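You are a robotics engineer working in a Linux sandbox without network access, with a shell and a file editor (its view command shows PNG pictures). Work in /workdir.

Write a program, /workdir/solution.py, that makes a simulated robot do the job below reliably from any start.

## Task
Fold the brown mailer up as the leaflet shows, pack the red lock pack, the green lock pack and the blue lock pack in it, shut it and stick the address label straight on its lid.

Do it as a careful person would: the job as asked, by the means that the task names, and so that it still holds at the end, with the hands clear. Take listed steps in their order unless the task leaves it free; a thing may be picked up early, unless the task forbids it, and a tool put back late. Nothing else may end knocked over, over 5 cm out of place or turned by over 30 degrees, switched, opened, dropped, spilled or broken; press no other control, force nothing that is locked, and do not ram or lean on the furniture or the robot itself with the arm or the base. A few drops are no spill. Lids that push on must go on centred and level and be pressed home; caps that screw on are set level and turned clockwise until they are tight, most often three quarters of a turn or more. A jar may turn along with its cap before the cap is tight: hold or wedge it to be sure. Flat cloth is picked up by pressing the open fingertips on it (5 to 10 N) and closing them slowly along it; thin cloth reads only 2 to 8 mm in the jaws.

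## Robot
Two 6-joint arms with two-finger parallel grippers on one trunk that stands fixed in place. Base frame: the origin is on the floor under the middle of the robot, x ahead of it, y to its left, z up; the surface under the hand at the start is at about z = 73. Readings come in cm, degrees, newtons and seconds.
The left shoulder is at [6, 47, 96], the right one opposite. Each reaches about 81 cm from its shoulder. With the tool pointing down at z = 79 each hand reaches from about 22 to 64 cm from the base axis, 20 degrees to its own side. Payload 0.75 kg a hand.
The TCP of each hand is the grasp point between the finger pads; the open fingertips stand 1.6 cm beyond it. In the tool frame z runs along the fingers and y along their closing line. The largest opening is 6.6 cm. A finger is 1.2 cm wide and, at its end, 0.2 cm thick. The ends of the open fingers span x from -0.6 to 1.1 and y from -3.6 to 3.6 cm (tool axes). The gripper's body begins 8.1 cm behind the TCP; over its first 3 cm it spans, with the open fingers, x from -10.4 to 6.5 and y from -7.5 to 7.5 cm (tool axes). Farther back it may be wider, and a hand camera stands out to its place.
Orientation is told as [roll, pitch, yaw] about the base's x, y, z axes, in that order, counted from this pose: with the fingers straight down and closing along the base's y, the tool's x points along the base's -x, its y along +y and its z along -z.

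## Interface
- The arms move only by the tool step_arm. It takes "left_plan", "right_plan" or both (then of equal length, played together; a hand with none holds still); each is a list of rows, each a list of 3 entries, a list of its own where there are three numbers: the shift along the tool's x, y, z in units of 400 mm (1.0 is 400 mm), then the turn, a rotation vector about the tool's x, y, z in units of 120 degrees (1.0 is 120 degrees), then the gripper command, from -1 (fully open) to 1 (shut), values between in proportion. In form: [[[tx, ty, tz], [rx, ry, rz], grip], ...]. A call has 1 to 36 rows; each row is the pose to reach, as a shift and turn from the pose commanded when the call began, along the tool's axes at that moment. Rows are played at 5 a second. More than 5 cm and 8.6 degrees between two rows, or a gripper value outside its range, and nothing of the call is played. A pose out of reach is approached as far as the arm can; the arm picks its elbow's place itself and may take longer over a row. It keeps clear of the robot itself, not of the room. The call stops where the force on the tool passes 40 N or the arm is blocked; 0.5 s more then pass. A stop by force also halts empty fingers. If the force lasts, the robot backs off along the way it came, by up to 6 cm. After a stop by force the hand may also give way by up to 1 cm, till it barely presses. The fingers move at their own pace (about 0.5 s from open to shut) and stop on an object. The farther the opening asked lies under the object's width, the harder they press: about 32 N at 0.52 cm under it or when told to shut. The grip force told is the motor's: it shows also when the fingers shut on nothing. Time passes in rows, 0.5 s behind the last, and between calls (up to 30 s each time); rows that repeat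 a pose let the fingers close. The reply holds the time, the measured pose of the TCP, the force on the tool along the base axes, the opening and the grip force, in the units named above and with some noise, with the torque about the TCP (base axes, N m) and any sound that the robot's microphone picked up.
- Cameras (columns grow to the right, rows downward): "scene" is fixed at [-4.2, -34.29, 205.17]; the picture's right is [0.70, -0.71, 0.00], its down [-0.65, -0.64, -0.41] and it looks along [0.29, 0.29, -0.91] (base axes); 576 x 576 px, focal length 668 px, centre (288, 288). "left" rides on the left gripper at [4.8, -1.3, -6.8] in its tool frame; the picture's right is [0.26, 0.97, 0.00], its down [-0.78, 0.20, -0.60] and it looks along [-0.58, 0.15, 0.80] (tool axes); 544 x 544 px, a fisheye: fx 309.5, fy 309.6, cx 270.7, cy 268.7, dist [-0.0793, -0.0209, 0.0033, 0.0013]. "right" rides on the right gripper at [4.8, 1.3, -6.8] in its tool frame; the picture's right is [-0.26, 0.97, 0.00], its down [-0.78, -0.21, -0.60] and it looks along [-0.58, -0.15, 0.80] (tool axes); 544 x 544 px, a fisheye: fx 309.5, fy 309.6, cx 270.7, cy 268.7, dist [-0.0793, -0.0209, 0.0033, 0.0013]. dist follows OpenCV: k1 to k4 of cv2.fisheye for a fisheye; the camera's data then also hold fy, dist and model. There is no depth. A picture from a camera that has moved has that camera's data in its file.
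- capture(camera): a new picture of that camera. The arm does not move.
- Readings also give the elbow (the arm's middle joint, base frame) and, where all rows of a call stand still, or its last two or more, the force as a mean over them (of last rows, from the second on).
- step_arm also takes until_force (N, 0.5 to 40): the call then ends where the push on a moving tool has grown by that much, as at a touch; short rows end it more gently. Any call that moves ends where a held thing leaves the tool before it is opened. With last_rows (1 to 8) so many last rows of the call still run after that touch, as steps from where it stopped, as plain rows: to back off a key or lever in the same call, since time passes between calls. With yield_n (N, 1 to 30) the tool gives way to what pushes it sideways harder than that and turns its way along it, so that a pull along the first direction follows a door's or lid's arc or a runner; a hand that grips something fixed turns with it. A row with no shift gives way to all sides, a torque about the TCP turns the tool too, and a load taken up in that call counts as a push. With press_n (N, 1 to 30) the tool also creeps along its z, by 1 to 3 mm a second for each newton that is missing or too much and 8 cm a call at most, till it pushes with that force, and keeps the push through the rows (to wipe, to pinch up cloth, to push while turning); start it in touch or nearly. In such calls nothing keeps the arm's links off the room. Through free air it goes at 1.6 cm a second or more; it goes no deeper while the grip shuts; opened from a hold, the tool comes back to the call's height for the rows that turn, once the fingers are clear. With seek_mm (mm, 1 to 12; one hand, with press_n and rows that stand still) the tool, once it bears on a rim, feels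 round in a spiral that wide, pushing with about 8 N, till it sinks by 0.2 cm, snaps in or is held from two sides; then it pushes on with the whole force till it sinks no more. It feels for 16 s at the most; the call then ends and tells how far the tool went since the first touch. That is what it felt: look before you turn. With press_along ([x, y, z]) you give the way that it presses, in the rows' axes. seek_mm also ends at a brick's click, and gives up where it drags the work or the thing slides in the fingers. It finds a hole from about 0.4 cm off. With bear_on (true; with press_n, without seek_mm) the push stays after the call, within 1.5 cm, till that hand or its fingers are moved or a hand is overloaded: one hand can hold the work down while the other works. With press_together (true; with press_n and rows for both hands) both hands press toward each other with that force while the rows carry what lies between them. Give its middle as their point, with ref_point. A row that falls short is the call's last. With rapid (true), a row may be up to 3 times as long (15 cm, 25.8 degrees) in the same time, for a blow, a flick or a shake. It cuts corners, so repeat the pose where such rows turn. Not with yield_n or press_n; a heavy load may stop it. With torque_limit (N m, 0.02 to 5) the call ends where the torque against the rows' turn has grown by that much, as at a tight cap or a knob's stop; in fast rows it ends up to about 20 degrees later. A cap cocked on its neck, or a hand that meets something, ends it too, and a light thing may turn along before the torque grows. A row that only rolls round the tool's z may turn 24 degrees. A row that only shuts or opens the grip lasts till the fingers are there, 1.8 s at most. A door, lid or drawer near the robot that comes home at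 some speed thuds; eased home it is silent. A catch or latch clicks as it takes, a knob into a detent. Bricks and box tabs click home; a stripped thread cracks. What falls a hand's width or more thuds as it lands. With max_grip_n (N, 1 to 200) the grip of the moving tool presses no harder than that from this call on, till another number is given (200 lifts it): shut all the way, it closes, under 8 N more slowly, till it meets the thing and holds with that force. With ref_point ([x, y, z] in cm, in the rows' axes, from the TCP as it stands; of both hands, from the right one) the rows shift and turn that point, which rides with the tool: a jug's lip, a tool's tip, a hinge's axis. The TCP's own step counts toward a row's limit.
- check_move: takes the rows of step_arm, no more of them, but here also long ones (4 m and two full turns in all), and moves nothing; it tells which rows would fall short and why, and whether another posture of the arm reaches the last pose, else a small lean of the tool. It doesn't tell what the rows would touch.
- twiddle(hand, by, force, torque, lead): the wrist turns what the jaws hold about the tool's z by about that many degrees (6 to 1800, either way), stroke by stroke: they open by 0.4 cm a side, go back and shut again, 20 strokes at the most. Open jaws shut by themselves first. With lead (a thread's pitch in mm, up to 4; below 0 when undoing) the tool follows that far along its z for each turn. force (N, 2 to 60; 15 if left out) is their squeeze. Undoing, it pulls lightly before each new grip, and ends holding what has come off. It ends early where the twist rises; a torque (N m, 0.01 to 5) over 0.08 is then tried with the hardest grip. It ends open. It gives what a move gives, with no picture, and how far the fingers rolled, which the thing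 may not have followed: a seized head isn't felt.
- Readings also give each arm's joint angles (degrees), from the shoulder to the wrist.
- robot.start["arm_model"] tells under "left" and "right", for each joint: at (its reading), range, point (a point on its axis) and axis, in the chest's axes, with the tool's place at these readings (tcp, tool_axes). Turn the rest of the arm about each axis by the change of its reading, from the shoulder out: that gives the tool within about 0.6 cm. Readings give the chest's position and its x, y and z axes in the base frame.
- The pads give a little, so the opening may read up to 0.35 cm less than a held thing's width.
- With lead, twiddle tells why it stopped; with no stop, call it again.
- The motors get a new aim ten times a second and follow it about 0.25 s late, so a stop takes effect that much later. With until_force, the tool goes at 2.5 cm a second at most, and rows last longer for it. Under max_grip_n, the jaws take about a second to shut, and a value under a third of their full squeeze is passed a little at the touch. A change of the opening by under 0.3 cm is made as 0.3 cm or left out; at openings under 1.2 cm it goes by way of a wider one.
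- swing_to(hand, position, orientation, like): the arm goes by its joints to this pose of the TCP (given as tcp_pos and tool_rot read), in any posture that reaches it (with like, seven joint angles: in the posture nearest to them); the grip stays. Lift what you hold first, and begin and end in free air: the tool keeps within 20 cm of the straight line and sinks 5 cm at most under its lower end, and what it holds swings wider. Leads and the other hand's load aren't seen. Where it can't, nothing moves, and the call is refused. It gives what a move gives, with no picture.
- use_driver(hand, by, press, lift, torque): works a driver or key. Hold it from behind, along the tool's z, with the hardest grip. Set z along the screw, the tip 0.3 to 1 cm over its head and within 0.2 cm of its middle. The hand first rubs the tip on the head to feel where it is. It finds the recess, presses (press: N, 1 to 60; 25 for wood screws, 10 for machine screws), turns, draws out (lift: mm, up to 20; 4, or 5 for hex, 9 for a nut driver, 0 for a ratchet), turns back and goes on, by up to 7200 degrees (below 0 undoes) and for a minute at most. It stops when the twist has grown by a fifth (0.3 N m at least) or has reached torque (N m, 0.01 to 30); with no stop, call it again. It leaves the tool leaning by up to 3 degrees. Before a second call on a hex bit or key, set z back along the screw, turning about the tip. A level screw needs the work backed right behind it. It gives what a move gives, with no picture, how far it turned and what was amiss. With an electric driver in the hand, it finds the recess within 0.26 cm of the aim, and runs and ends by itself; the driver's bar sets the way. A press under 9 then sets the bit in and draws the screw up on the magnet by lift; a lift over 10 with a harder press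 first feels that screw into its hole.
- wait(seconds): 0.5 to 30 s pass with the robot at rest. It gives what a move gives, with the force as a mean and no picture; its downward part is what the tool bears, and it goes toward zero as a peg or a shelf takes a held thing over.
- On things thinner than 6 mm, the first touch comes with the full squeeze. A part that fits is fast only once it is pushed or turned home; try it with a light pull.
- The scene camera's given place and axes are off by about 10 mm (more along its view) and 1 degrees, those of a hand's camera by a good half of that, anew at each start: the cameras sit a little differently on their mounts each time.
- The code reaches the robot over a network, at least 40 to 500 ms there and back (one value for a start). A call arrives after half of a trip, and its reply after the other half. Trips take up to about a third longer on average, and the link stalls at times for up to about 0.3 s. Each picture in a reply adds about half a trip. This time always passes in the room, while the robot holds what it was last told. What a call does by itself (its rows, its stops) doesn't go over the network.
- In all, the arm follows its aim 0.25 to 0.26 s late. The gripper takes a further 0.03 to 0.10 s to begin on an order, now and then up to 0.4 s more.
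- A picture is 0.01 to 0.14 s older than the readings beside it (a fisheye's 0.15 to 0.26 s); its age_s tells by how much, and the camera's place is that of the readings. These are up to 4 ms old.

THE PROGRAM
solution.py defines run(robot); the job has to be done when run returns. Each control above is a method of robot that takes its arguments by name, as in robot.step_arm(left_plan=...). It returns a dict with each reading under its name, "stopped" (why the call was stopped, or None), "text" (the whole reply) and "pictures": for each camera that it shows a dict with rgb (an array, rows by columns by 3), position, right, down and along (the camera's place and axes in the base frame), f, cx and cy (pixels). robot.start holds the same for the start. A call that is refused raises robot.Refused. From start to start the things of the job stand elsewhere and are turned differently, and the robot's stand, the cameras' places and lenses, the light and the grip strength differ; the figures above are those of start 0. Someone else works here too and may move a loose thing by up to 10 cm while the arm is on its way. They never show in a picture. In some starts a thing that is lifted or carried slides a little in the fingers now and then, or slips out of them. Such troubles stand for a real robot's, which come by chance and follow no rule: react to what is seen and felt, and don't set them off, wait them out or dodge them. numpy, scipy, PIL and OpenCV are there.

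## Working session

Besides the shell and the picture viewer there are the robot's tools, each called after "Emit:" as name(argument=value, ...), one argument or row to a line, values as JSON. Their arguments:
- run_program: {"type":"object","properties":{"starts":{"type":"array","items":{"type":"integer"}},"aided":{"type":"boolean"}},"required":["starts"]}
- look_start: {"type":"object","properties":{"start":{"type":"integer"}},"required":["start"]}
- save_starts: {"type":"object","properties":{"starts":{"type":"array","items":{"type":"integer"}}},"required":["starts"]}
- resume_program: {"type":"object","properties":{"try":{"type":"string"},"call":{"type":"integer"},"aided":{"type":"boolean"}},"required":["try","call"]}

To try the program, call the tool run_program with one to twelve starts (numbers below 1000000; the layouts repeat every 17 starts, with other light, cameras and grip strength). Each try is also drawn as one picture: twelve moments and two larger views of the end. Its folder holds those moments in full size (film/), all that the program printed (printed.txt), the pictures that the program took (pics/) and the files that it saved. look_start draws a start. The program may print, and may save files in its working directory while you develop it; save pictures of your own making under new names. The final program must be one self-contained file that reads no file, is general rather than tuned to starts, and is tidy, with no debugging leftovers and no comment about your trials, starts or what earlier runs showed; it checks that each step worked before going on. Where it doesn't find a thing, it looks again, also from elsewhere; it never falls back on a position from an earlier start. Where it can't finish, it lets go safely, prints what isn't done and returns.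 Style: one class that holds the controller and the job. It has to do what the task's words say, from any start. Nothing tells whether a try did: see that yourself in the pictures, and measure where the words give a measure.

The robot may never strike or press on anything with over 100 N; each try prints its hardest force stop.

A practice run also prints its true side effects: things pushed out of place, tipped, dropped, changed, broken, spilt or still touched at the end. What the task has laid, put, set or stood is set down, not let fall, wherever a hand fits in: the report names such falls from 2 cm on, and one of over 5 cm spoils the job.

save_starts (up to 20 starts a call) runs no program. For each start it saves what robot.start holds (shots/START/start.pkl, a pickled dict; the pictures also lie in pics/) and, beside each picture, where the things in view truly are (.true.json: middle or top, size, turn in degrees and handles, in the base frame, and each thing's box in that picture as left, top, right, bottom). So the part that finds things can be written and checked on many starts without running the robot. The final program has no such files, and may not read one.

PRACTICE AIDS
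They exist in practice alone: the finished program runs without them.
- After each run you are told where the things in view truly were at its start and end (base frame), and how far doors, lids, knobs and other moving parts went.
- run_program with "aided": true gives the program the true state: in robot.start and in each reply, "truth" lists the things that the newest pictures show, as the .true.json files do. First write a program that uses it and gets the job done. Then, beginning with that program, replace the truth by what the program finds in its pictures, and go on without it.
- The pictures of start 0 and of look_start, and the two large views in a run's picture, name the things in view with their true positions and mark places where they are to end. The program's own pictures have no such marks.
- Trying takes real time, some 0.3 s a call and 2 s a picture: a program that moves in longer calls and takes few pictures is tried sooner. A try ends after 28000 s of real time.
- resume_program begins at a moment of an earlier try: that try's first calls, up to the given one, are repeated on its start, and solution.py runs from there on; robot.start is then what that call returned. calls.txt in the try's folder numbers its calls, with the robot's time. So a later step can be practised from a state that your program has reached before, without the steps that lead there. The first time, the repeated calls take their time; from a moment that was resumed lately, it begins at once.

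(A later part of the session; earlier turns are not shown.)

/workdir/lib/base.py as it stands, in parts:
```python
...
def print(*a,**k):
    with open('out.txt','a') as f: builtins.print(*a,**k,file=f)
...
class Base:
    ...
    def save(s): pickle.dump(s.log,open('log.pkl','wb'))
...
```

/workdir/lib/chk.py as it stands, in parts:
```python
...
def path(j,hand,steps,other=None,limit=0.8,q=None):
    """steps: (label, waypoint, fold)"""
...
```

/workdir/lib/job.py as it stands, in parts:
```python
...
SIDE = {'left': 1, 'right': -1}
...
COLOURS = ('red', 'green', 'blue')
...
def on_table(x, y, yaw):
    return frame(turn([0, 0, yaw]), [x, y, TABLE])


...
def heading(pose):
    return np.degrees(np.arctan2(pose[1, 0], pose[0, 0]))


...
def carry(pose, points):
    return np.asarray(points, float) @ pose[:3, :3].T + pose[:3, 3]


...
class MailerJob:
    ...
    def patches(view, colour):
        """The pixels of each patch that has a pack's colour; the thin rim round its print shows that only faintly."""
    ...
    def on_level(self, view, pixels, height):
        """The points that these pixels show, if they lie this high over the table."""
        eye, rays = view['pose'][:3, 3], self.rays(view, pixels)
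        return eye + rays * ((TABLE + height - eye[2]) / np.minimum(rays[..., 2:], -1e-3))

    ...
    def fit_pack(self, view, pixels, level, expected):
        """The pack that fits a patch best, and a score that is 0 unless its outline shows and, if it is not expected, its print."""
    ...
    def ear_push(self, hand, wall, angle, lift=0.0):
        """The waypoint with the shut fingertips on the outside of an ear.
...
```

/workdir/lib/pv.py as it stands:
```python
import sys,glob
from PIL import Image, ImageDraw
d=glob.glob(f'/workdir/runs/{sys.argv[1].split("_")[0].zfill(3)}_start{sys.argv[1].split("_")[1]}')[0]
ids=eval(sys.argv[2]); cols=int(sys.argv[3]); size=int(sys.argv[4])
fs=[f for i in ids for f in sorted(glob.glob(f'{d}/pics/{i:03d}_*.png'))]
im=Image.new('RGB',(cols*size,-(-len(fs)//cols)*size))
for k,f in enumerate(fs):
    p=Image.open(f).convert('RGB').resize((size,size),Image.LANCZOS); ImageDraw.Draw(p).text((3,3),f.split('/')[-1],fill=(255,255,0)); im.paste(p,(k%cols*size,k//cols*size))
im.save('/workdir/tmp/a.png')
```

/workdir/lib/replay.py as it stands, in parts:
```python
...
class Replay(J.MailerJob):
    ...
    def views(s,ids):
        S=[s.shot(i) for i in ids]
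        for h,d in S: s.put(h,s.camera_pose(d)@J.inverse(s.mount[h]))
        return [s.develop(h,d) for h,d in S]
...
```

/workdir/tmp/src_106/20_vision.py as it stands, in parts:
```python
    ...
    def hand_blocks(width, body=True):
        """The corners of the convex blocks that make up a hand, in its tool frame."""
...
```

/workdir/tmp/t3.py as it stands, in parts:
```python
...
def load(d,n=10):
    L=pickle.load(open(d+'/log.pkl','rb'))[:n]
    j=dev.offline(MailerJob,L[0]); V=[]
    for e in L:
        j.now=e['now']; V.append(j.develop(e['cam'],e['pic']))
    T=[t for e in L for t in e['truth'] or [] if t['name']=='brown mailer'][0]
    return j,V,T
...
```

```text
truly, parts that move: brown mailer left lid wing turns from 90 (shut) to 0 (open) degrees: 0 at the start, 0 to 172 on the way, 94.8 at the end; brown mailer left back ear turns from 90 (shut) to 0 (open) degrees: 0 at the start, -78.8 to 147.8 on the way, 89.5 at the end; brown mailer left inner wall turns from 90 (shut) to 0 (open) degrees: 0 at the start, 0 to 110 on the way, 99.3 at the end; brown mailer left wall top turns from 90 (shut) to 0 (open) degrees: 0 at the start, -0.5 to 85.5 on the way, 79.9 at the end; brown mailer left outer wall turns from 90 (shut) to 0 (open) degrees: -0 at the start, -0.4 to 90.4 on the way, 89.6 at the end; brown mailer back wall turns from 90 (shut) to 0 (open) degrees: -0 at the start, -0.1 to 123.7 on the way, 90.8 at the end; brown mailer lid turns from 90 (shut) to 0 (open) degrees: -0 at the start, -66.2 to 91.5 on the way, 91.5 at the end; brown mailer right back ear turns from 90 (shut) to 0 (open) degrees: 0 at the start, -45.2 to 144.8 on the way, 89.5 at the end
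The mailer is folded, packed, shut and labelled.

start 133: the program ran to its end; ended at 1063 s after 490 calls; force stops 2, the hardest at 41 N; side effects: none; picture: runs/107_start133/film.png
truly, at the start (base frame, cm): brown mailer middle [25.6, -6.1, 73.1], turned -99.0 degrees; red lock pack middle [46.1, 10.2, 74.0], turned -59.0 degrees; brown mailer inside top [26.0, -6.2, 73.3], turned -99.0 degrees; green lock pack middle [41.0, 20.7, 74.0], turned 20.0 degrees; blue lock pack middle [57.6, 19.9, 74.0], turned 50.0 degrees; address label middle [30.1, -41.3, 80.5], turned -85.0 degrees; brown mailer back wall middle [34.6, -7.6, 73.1], turned to -0.0 degrees (shut 90.0, open 0.0); brown mailer right back ear middle [32.6, -19.0, 73.1], turned to 0.0 degrees (shut 90.0, open 0.0); brown mailer lid middle [43.3, -9.0, 73.1], turned to -0.0 degrees (shut 90.0, open 0.0); brown mailer right outer wall middle [23.6, -18.5, 73.1], turned to -0.0 degrees (shut 90.0, open 0.0); brown mailer right lid wing middle [41.7, -19.4, 73.1], turned to 0.0 degrees (shut 90.0, open 0.0); brown mailer right wall top middle [23.1, -21.9, 73.1], turned to 0.0 degrees (shut 90.0, open 0.0); brown mailer left inner wall middle [28.7, 13.0, 73.1], turned to 0.0 degrees (shut 90.0, open 0.0); brown mailer left back ear middle [36.2, 3.9, 73.1], turned to 0.0 degrees (shut 90.0, open 0.0); brown mailer left wall top middle [28.1, 9.7, 73.1], turned to 0.0 degrees (shut 90.0, open 0.0); brown mailer right inner wall middle [22.5, -25.3, 73.1], turned to 0.0 degrees (shut 90.0, open 0.0)
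truly, at the end (base frame, cm): brown mailer middle [40.0, 0.8, 73.1], turned -89.0 degrees; address label middle [40.3, -2.7, 79.4], turned -90.0 degrees; brown mailer right wall top middle [40.1, -8.2, 79.5], turned to 80.0 degrees (shut 90.0, open 0.0); brown mailer left wall top middle [39.9, 9.8, 79.5], turned to 79.5 degrees (shut 90.0, open 0.0); brown mailer right outer wall middle [40.1, -8.5, 76.3], turned to 89.6 degrees (shut 90.0, open 0.0); brown mailer left outer wall middle [39.9, 10.2, 76.3], turned to 89.7 degrees (shut 90.0, open 0.0); brown mailer left lid wing middle [40.0, 9.0, 76.9], turned to 90.3 degrees (shut 90.0, open 0.0); brown mailer right inner wall middle [40.1, -7.8, 76.5], turned to 99.2 degrees (shut 90.0, open 0.0); brown mailer right lid wing middle [40.2, -6.9, 76.9], turned to 103.1 degrees (shut 90.0, open 0.0); brown mailer left inner wall middle [39.9, 9.4, 76.5], turned to 99.7 degrees (shut 90.0, open 0.0); brown mailer left front ear middle [36.6, 9.8, 76.2], turned to 89.5 degrees (shut 90.0, open 0.0); brown mailer lid middle [40.0, 0.8, 79.2], turned to 91.5 degrees (shut 90.0, open 0.0); brown mailer back wall middle [45.8, 0.9, 76.3], turned to 90.8 degrees (shut 90.0, open 0.0); brown mailer tuck flap middle [34.4, 0.7, 76.2], turned to 88.1 degrees (shut 90.0, open 0.0); brown mailer front wall middle [34.0, 0.7, 76.3], turned to 89.4 degrees (shut 90.0, open 0.0); label feeder middle [33.9, -41.0, 76.7], turned -85.0 degrees
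truly, parts that move: brown mailer back wall turns from 90 (shut) to 0 (open) degrees: -0 at the start, -0.1 to 100.8 on the way, 90.8 at the end; brown mailer right back ear turns from 90 (shut) to 0 (open) degrees: 0 at the start, -59.5 to 136.3 on the way, 89.5 at the end; brown mailer lid turns from 90 (shut) to 0 (open) degrees: -0 at the start, -65.9 to 91.5 on the way, 91.5 at the end; brown mailer right outer wall turns from 90 (shut) to 0 (open) degrees: -0 at the start, -1 to 90.4 on the way, 89.6 at the end; brown mailer right lid wing turns from 90 (shut) to 0 (open) degrees: 0 at the start, 0 to 172 on the way, 103.1 at the end; brown mailer right wall top turns from 90 (shut) to 0 (open) degrees: 0 at the start, -0.4 to 98 on the way, 80 at the end; brown mailer left inner wall turns from 90 (shut) to 0 (open) degrees: 0 at the start, 0 to 110.3 on the way, 99.7 at the end; brown mailer left back ear turns from 90 (shut) to 0 (open) degrees: 0 at the start, -78.8 to 132.2 on the way, 89.5 at the end
The mailer is folded, packed, shut and labelled.
```

```bash
cd /workdir && cat > tmp/m1.py <<'E'
from PIL import Image, ImageDraw
import glob
S=[118,114,124,125,126,127,129,130,131,132,133]
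o=Image.new('RGB',(6*300,4*300))
for k,s in enumerate(S):
    fs=sorted(glob.glob(f'/workdir/runs/107_start{s}/film/*'))
    for r,f in enumerate(fs[-2:]):
        m=Image.open(f).convert('RGB').resize((300,300)); ImageDraw.Draw(m).text((3,3),f'{s} '+f.split('/')[-1],fill='yellow')
        o.paste(m,(k%6*300,(k//6*2+r)*300))
o.save('/workdir/tmp/b.png')
E
python3 tmp/m1.py; ls runs/107_start128/pics | grep png | tail -32 | tr '\n' ' '
```

```text
278_left.png 292_left.png 293_right.png 298_left.png 317_left.png 318_right.png 324_right.png 333_right.png 348_right.png 352_left.png 353_right.png 356_left.png 365_left.png 375_left.png 384_left.png 393_left.png 403_left.png 412_left.png 419_right.png 430_left.png 435_left.png 437_left.png 439_left.png 441_left.png 443_left.png 445_left.png 447_left.png 449_left.png 451_left.png 453_left.png 455_left.png 457_left.png 
```

View /workdir/tmp/b.png

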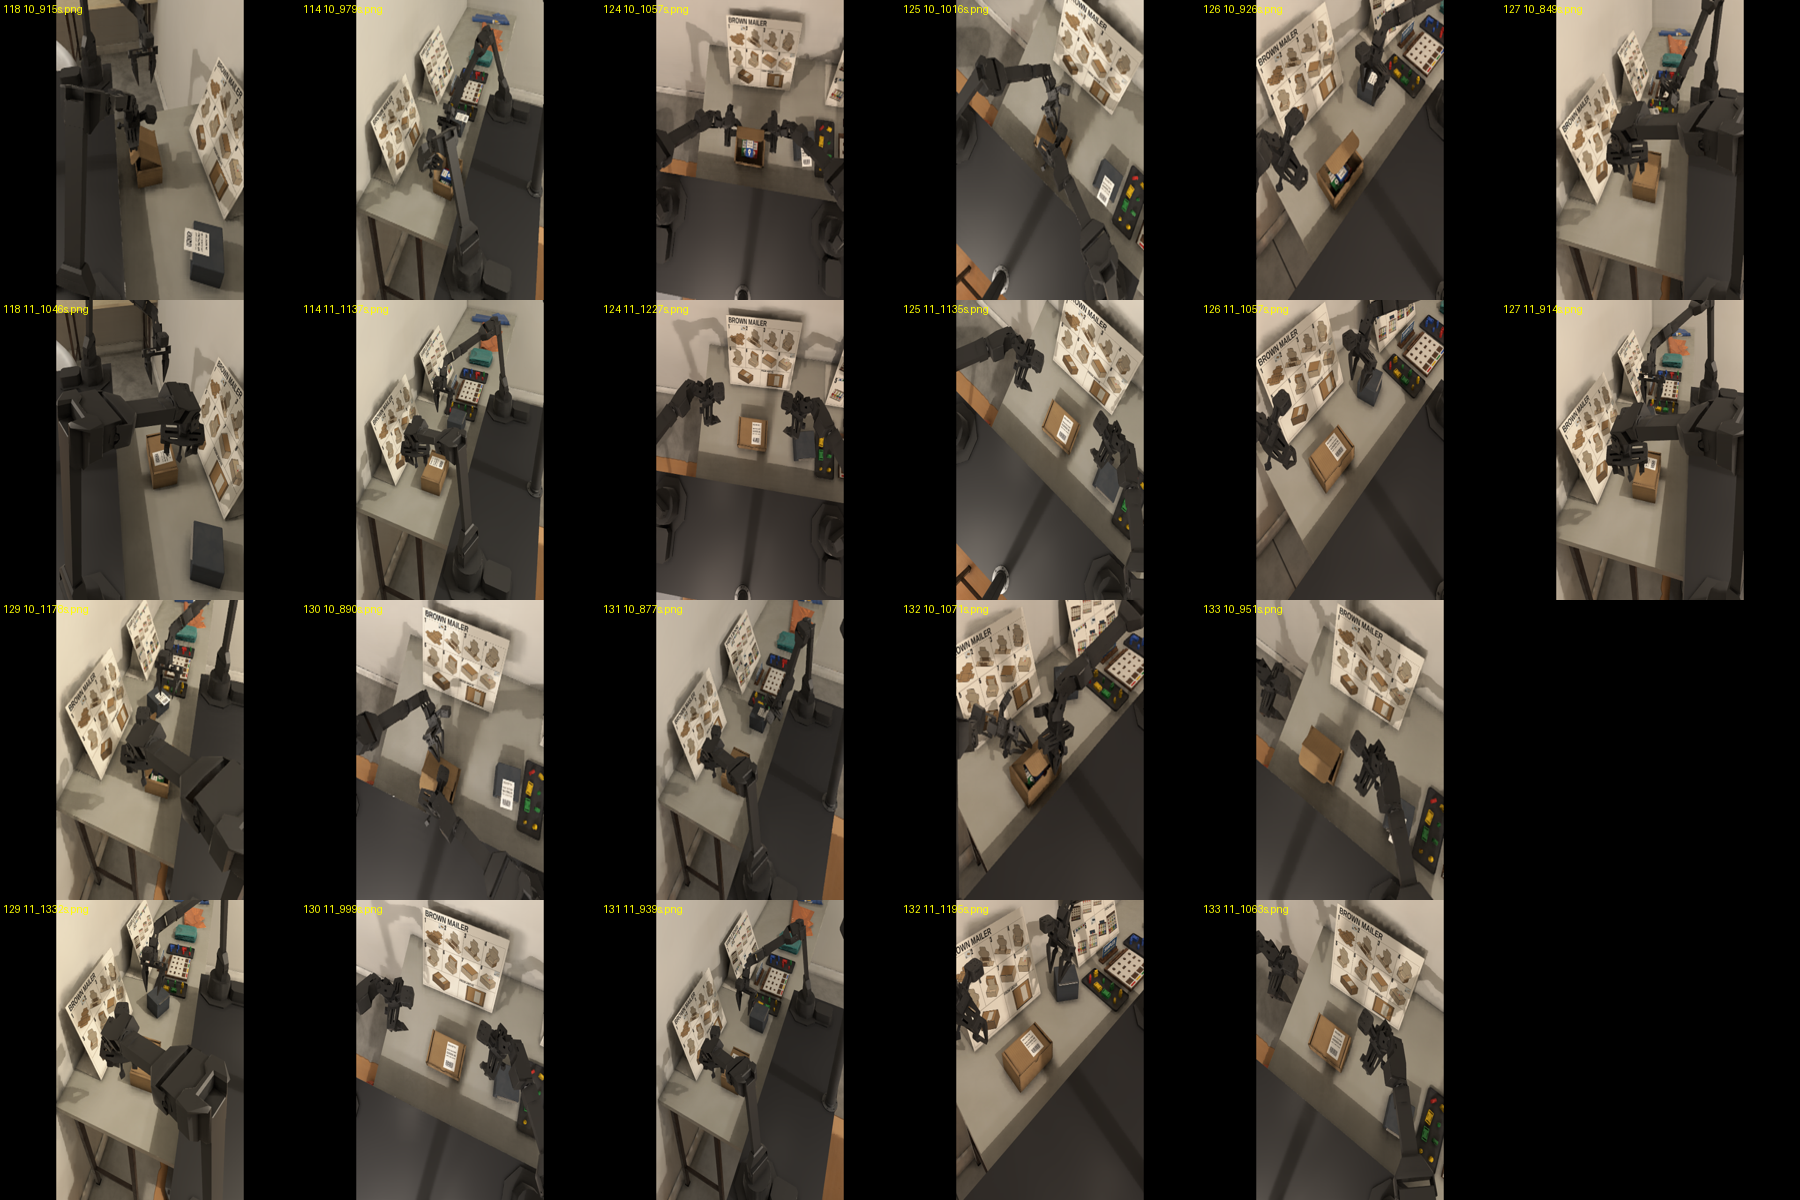

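View /workdir/runs/107_start128/film.png

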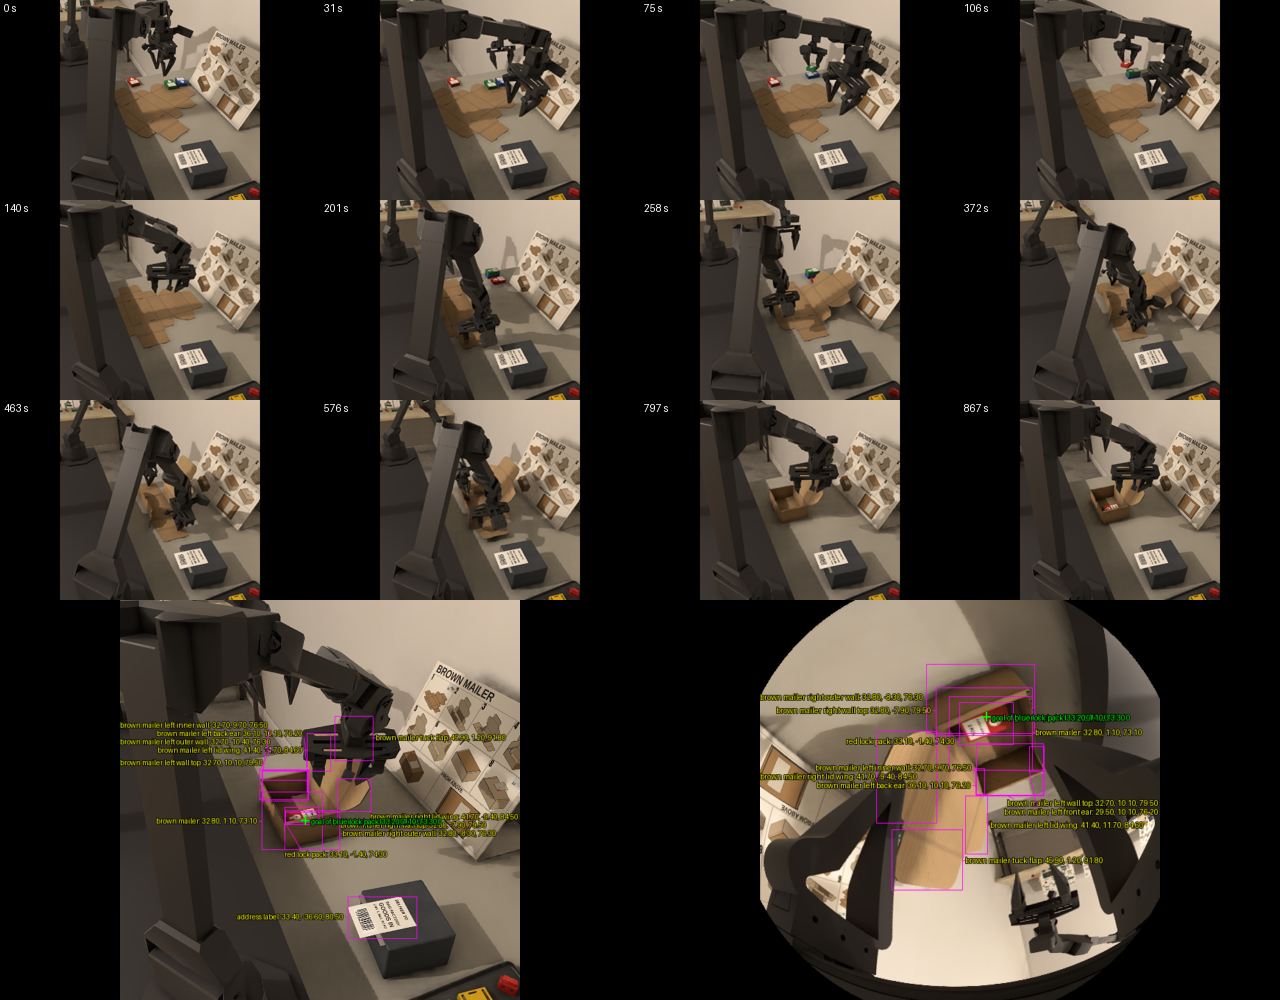

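```bash
cd /workdir && python3 lib/pv.py 107_128 "[278,292,317,352,356,365,375,384,393,403,412,430,435,437,439,441,443,445,455,457]" 5 360; cat > tmp/m2.py <<'E'
import sys; sys.path.insert(0,'/workdir/lib')
from PIL import Image, ImageDraw
import glob, json, numpy as np
S=[118,114,124,125,126,127,129,130,131,132,133]
o=Image.new('RGB',(6*300,4*300))
for k,s in enumerate(S):
    fs=sorted(glob.glob(f'/workdir/runs/107_start{s}/pics/*_left.png'))
    P=[json.load(open(f[:-3]+'json'))['position'] for f in fs]
    inb=[i for i,p in enumerate(P) if i>len(fs)/2 and p[0]<33 and abs(p[1])<9 and p[2]<97 or i>len(fs)/2 and 36<p[0]<41 and abs(p[1])<5 and p[2]<96]
    for r,f in enumerate([fs[inb[-1]],fs[-1]]):
        m=Image.open(f).convert('RGB').resize((300,300)); ImageDraw.Draw(m).text((3,3),f'{s} '+f.split('/')[-1],fill='yellow')
        o.paste(m,(k%6*300,(k//6*2+r)*300))
o.save('/workdir/tmp/b.png')
E
python3 tmp/m2.py
```

```text
(no output)
```

View /workdir/tmp/b.png

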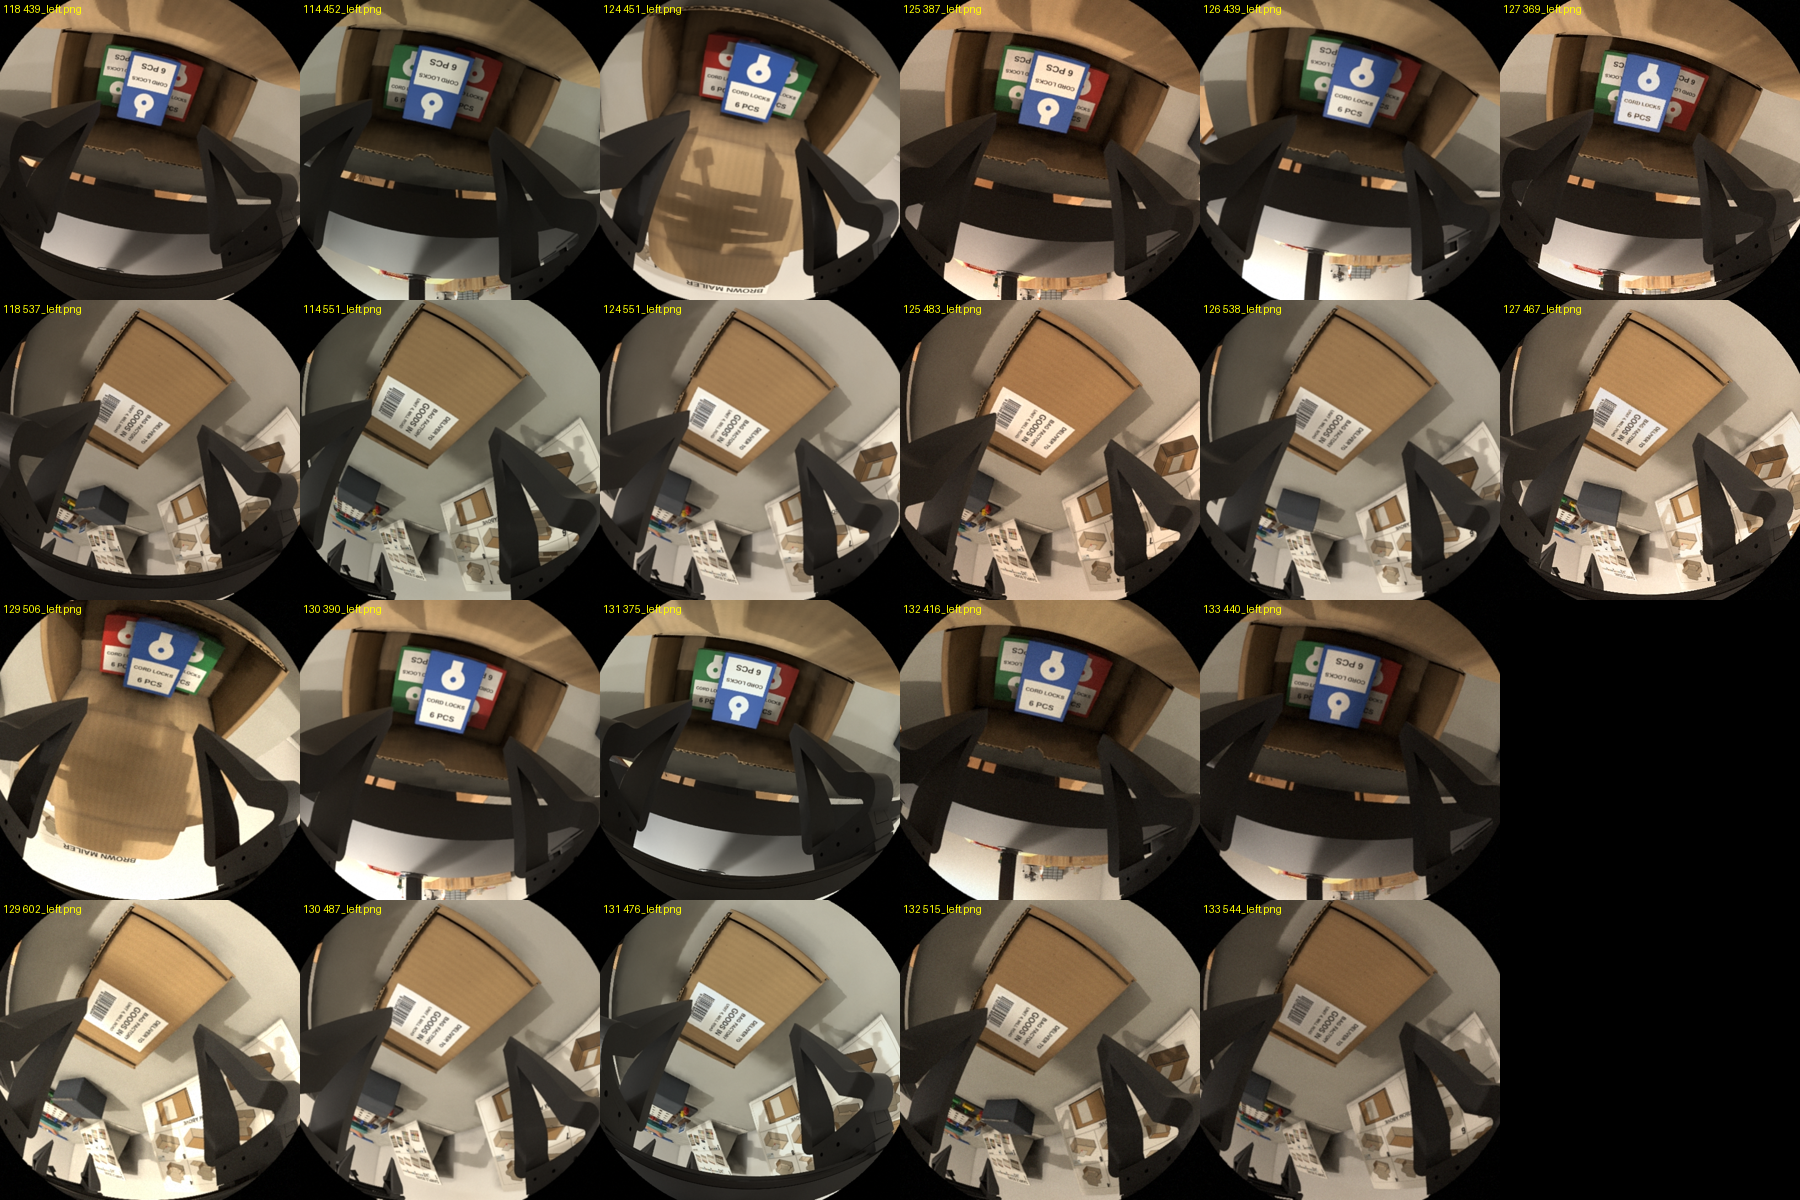

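View /workdir/tmp/a.png

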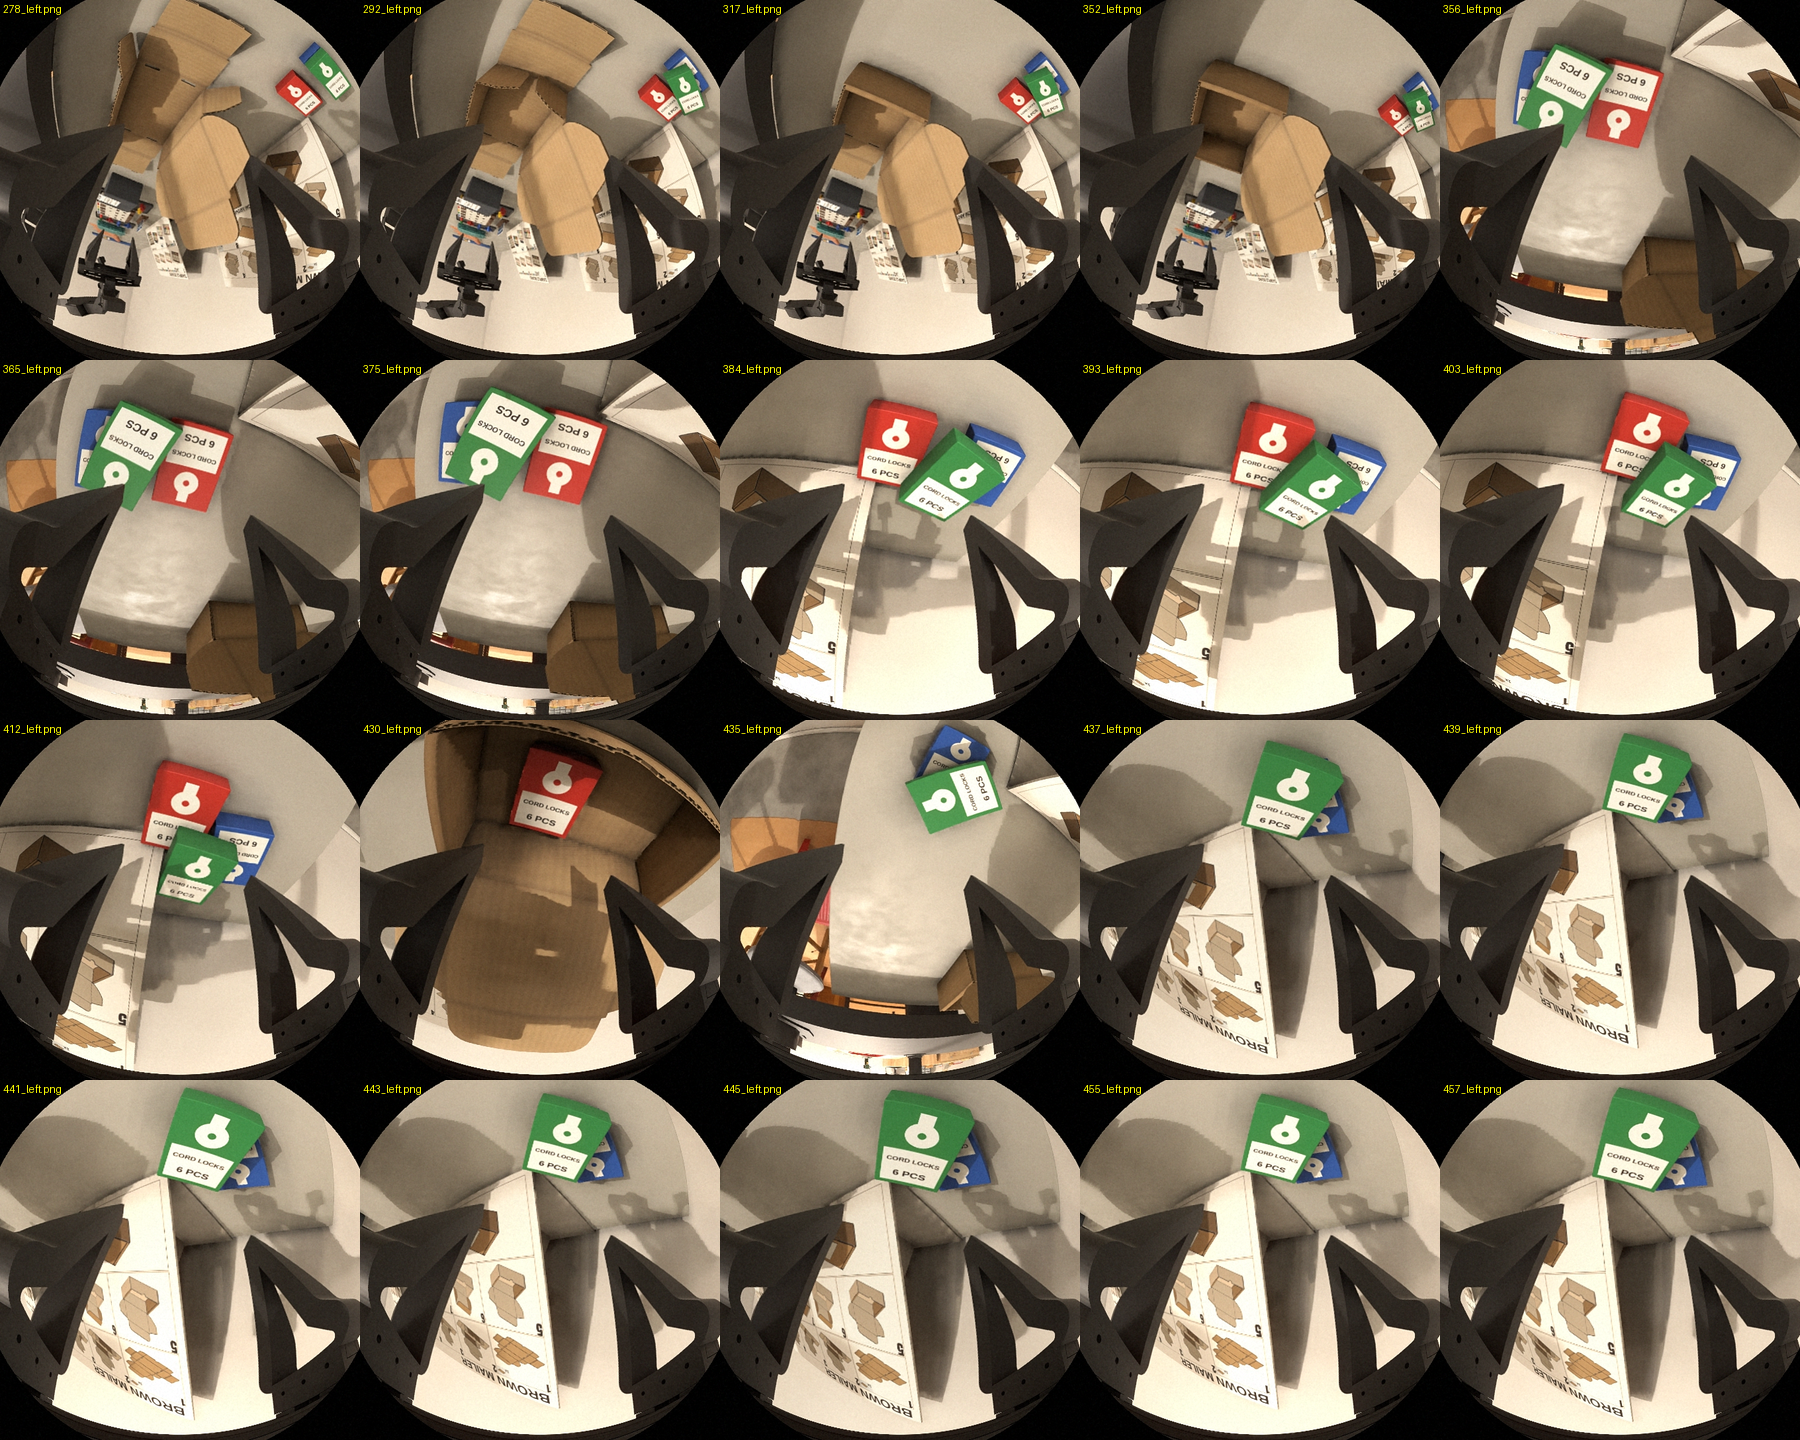

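```bash
cd /workdir && grep -n "def hand_blocks" -A22 src/20_vision.py; cat > tmp/r13.py <<'E'
import sys; sys.path.insert(0,'/workdir/lib')
from replay import *
from job import *
j=Replay('105_114'); j.offset={h:np.zeros(6) for h in SIDE}
j.fold.update({'front':88,'back':86,'lid':-27,'left wing':15,'left back ear':-35,'left front ear':-15,'left inner':15})
j.box=on_table(37.5,1,0)
def dense(p,w=0):
    s=np.linspace(0,1,9)[:,None,None,None]
    out=[]
    for k,b in enumerate(j.hand_blocks(w)):
        q=(b[:,None]*s+b[None]*(1-s)).reshape(-1,3); out.append(np.c_[carry(p,q),np.full(len(q),k)])
    return np.concatenate(out)
for a in (-75,-60,-45,-30,-15,0,15,30,45,60,75):
    p=j.ear_push('left','back',a)[0]; P=dense(p); m=P[:,0]>51.8
    tip=carry(p,[0.25,0,1.6])-[0,0,73]
    if m.any():
        q=P[m][P[m,2].argmin()]; low=P[m&(P[:,2]<77.6)]
        print(a,'tip',tip,'lowest',q-[0,0,73,0],'low zone',low[:,:2].min(0) if len(low) else '',low[:,:2].max(0) if len(low) else '')
    else: print(a,'tip',tip,'clear')
E
python3 tmp/r13.py; grep -h "Lback ear\|left back ear" runs/100_*/out.txt | grep look | head -30 | cut -c1-220
```

```text
64:    def hand_blocks(width, body=True):
65-        """The corners of the convex blocks that make up a hand, in its tool frame."""
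66-        def block(*levels):
67-            return np.array([[x, y, z] for xs, ys, z in levels for x in xs for y in ys])
68-
69-        blocks = []
70-        for s in (1, -1):
71-            tip = ((-0.3, 0.8), s * (width / 2 + np.array([0, 0.2])), 1.6)
72-            root = ((-2.7, 2.7), s * (width / 2 + np.array([0.4, 2.8])), -5.3)
73-            slide = ((-2.7, 2.7), s * (width / 2 + np.array([-1.0, 3.6])), -7.8)
74-            blocks += [block(tip, root), block(root, slide)]
75-        if body:
76-            blocks += [block(((-2.5, 2), (-7.6, 7.6), -7.8), ((-2.5, 2), (-7.6, 7.6), -10.6)),
77-                       block(((2, 6.6), (-3, 3), -6.8), ((2, 6.6), (-3, 3), -10.5)),
78-                       block(((-11.8, -2), (-2.4, 2.4), -9.2), ((-11.8, -2), (-2.4, 2.4), -14.3)),
79-                       block(((-3.5, 3.5), (-3.5, 3.5), -10.6), ((-3.5, 3.5), (-3.5, 3.5), -24))]
80-        return blocks
81-
82-    def hidden_by_hands(self, view):
83-        """A mask of what the hands or the robot's platform may cover, and of the picture's dark rim."""
84-        hand, mask = view['hand'], np.zeros(view['rgb'].shape[:2], np.uint8)
85-        own = view['pose'] @ inverse(self.mount[hand] @ self.mount_error[hand])
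86-        blocks = [carry(own, block) for block in self.hand_blocks(self.now[hand + '_width'], body=False)]
-75 tip [50.23 13.16  1.42] lowest [51.98 16.63  2.86  0.  ] low zone [51.83 15.34] [53.18 26.61]
-60 tip [48.73 13.16  1.42] lowest [60.78 22.39  7.52  6.  ] low zone  
-45 tip [47.23 13.16  1.42] lowest [59.28 22.39  7.52  6.  ] low zone  
-30 tip [46.14 13.67  1.46] lowest [58.91 22.3   6.94  6.  ] low zone  
-15 tip [45.1  14.23  1.53] lowest [58.54 22.22  6.35  6.  ] low zone  
0 tip [43.84 14.5   1.65] lowest [57.87 21.82  5.78  6.  ] low zone  
15 tip [42.49 14.46  1.55] lowest [56.8  21.44  5.32  6.  ] low zone  
30 tip [41.4  14.04  1.72] lowest [54.48 22.43  6.83  6.  ] low zone  
45 tip [40.48 13.37  1.93] lowest [52.07 23.04  8.22  6.  ] low zone  
60 tip [39.78 12.5   2.18] clear
75 tip [39.34 11.5   2.46] clear
  look41 [30.9  1.1] 1.0 err [-0.2  0.1  0. ] back 94/None lid -29/-30 Lback ear -46/-45 Rback ear -46/-45 Lwing 8/7 front 90/None
  look55 [36.7  2. ] -0.6 err [-0.1  0.2  0.4] Lfront ear 80/81 Lback ear 75/76 front 81/None back 82/None lid -31/None Linner 18/17
  look43 [30.7  1.2] 0.0 err [0.  0.1 0. ] back 94/None lid -29/-30 Lback ear -45/-45 Rback ear -47/-45 Lwing 12/12 front 91/None
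  look61 [37.3  1.4] -0.1 err [ 0.1 -0.1 -0.1] Lfront ear 80/82 Lback ear 77/79 front 82/None back 85/None lid -31/None Linner 25/24
  look43 [31.1  1.1] 0.2 err [0.  0.  0.2] back 94/None lid -29/-30 Lback ear -46/-45 Rback ear -47/-45 Lwing 13/13 front 88/None
  look57 [36.7  1.5] 1.0 err [ 0.1 -0.  -0. ] Lfront ear 79/81 Lback ear 79/82 front 81/None back 85/None lid -31/None Linner 13/14
  look43 [31.3  0.8] 0.5 err [ 0.1 -0.5  1.5] back 94/None lid -30/-31 Lback ear -45/-45 Rback ear -47/-45 Lwing 13/14 front 86/None
  look59 [38.1  0.5] -2.7 err [ 0.3 -0.4  1.3] Lfront ear 78/80 Lback ear 84/85 front 79/None back 83/None lid -33/None Linner 16/16
  look43 [31.2  1.2] 1.3 err [0.4 0.3 0.3] back 93/None lid -28/-29 Lback ear -45/-45 Rback ear -46/-45 Lwing 9/9 front 88/None
  look55 [36.1  1.8] 1.4 err [0.4 0.3 0.4] Lfront ear 77/78 Lback ear 76/78 front 80/None back 86/None lid -29/None Linner 18/17
  look41 [30.7  1.2] 0.5 err [ 0.1 -0.1 -0.5] back 93/None lid -31/-32 Lback ear -45/-45 Rback ear -46/-45 Lwing 13/13 front 91/None
  look55 [36.8  2.1] 1.2 err [ 0.2 -0.1 -0.8] Lfront ear 78/81 Lback ear 81/85 front 83/None back 83/None lid -33/-34 Linner 16/17
  look41 [30.4  1.3] 1.1 err [ 0.  -0.  -0.9] back 93/None lid -27/-28 Lback ear -45/-45 Rback ear -45/-45 Lwing 9/9 front 91/None
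  look59 [36.8  2.1] 1.2 err [ 0.  -0.1 -0.8] Lfront ear 77/78 Lback ear 76/78 front 82/None back 86/None lid -28/-29 Linner 24/23
  look47 [30.6  1.2] 1.1 err [0.6 0.  1.1] back 90/None lid -28/-29 Lback ear -39/-39 Rback ear -40/-39 Lwing 13/13 front 90/None
  look59 [37.9  0.8] -2.2 err [ 0.7 -0.1  0.8] Lfront ear 81/84 Lback ear 78/80 front 83/None back 84/None lid -33/None Linner 16/16
  look40 [30.9  1.2] 0.2 err [ 0.4 -0.1  0.2] back 93/None lid -27/-28 Lback ear -45/-45 Rback ear -46/-45 Lwing 4/4 front 87/None
  look56 [36.8  1. ] -0.2 err [ 0.5 -0.1  0.8] Lfront ear 80/81 Lback ear 80/81 front 80/None back 85/None lid -29/None Linner 24/23
  look60 [31.1  1. ] 0.1 err [-0.2 -0.3  0.1] back 93/None lid -28/None Lback ear -45/-45 Rback ear -46/-45 Lwing 8/8 front 87/None
  look74 [37.6  0.7] -3.4 err [-0.  -0.4  0.6] Lfront ear 84/85 Lback ear 76/78 front 80/None back 85/None lid -29/None Linner 19/20
  look51 [30.8 -1.5] 0.4 err [-0.6  0.1 -0.6] back 94/None lid -27/-27 Lback ear -45/-45 Rback ear -45/-45 Lwing 11/10 front 87/None
  look75 [38.3  0.6] 4.8 err [-0.4  0.1 -0.2] Lfront ear 79/80 Lback ear 81/82 front 81/None back 85/None lid -29/-29 Linner 25/24
  look49 [30.8  0.9] 1.2 err [-0.2 -0.2  0.2] back 93/None lid -30/-31 Lback ear -45/-45 Rback ear -45/-45 Lwing 10/10 front 87/None
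  look67 [37.3  1.8] 2.3 err [-0.2 -0.   0.3] Lfront ear 77/79 Lback ear 76/80 front 80/None back 85/None lid -32/None Linner 16/17
```

Emit:
save_starts(
  starts=[128],
)

```text
shots/128: start.pkl, pics/000_scene.true.json, pics/000_right.true.json, pics/000_left.true.json
```

```bash
cd /workdir && cat > tmp/r14.py <<'E'
import sys; sys.path.insert(0,'/workdir/lib')
from replay import *
from job import *
j=Replay('107_128')
for i in (278,292,356,365,375,384,393,403,412,435,437,439,441,443):
    v=j.views([i])[0]; row=[]
    for c in COLOURS:
        for px in j.patches(v,c):
            x,y,_=j.on_level(v,px,2).mean(0)
            if len(px)>300 and 45<x<72 and 5<y<40:
                F=[j.fit_pack(v,px,h,True) for h in (0,2)]
                row.append(f"{c[0]}{len(px)} "+' / '.join(f"({p[0,3]:.1f},{p[1,3]:.1f},{heading(p):.0f}) {s:.0f}" for p,s in F))
    print(i,' | '.join(row))
E
python3 tmp/r14.py; for s in 114 124 125 126 127 129 130 131 132 133 118; do echo -n "$s: "; ls runs/107_start$s/pics | grep -c png; done
```

```text
   calibrated [-1.2  0.5  0.2  0.9 -0.7  1.   0.1  0. ] [2.  1.  4.5 1.3 0.7 1.3 1.4 0.6 1.3 1.5] {'left': array([-1.83,  0.78, -1.22,  5.  ,  2.22,  2.77]), 'right': array([ 0.71,  0.56, -0.77, -3.1 ,  1.24, -1.26])} {'left': array([-0.33,  0.16, -0.69]), 'right': array([-0.55,  0.48, -0.79])}
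adjust True
278 r1403 (56.1,18.7,178) 41 / (54.9,19.3,-7) 29 | g990 (57.0,26.0,1) 17 / (55.7,26.3,-179) 14 | b318 (54.4,27.5,-90) 0 / (53.3,27.7,-90) 0
292 r1378 (56.1,18.5,174) 33 / (54.7,18.9,164) 0 | g1521 (57.7,23.3,-17) 38 / (56.2,23.6,163) 47 | b407 (54.9,27.4,-94) 0 / (53.8,27.6,-94) 0
356 r4263 (56.0,18.7,-0) 89 / (56.3,19.0,172) 0 | g4364 (55.7,23.7,-17) 51 / (56.1,23.6,163) 66 | b1660 (56.1,29.9,-17) 0 / (56.4,29.2,-18) 0
365 r4604 (56.3,18.7,-0) 95 / (56.4,19.2,-180) 0 | g5240 (56.1,23.6,162) 56 / (56.5,23.6,-18) 75 | b1891 (56.4,29.8,-17) 0 / (56.0,24.7,-2) 0
375 r5093 (57.3,17.8,0) 102 / (57.3,17.8,0) 0 | g6619 (57.3,22.8,162) 66 / (57.6,22.8,-18) 104 | b2159 (56.8,25.4,3) 0 / (57.8,23.2,93) 0
384 r6415 (58.3,16.6,-3) 84 / (57.1,16.0,-20) 0 | g7948 (59.7,22.1,-17) 60 / (58.6,21.4,-16) 97 | b2536 (57.2,25.5,33) 0 / (56.0,21.4,95) 0
393 r6220 (58.7,16.5,-4) 63 / (56.2,14.4,78) 0 | g7603 (61.3,21.1,-20) 62 / (60.1,20.4,-19) 90 | b2642 (59.2,23.7,4) 0 / (57.3,20.6,94) 0
403 r5782 (58.7,16.9,175) 70 / (57.9,16.1,-8) 0 | g6806 (62.9,20.7,-15) 58 / (61.6,20.1,166) 86 | b2793 (60.3,23.3,11) 0 / (58.6,20.3,101) 0
412 r7177 (59.1,16.7,173) 81 / (57.2,18.3,85) 0 | g6255 (65.3,19.1,-11) 53 / (63.6,18.6,175) 85 | b2974 (62.2,22.6,19) 40 / (60.8,22.3,19) 0
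435 r2310 (50.9,36.5,91) 0 / (51.7,35.4,92) 0 | g5035 (59.6,21.7,-49) 60 / (59.9,22.1,130) 92 | b2507 (64.4,23.9,130) 0 / (63.2,21.6,83) 0
437 g8991 (60.5,21.4,-50) 0 / (59.7,22.1,130) 109 | b1596 (62.3,22.6,-7) 0 / (60.9,21.7,83) 0
439 g6933 (60.5,21.4,-48) 55 / (59.7,22.1,-50) 101 | b1655 (63.4,21.3,82) 0 / (61.3,21.8,81) 0
441 g9560 (60.5,21.6,127) 0 / (59.6,22.1,130) 113 | b1808 (62.3,22.6,-7) 0 / (60.0,23.1,-8) 0
443 g6929 (60.7,21.5,127) 55 / (59.7,22.0,-50) 100 | b1658 (63.3,21.2,83) 0 / (60.3,23.1,-8) 0
114: 102
124: 99
125: 88
126: 96
127: 87
129: 109
130: 91
131: 88
132: 93
133: 98
118: 97
```

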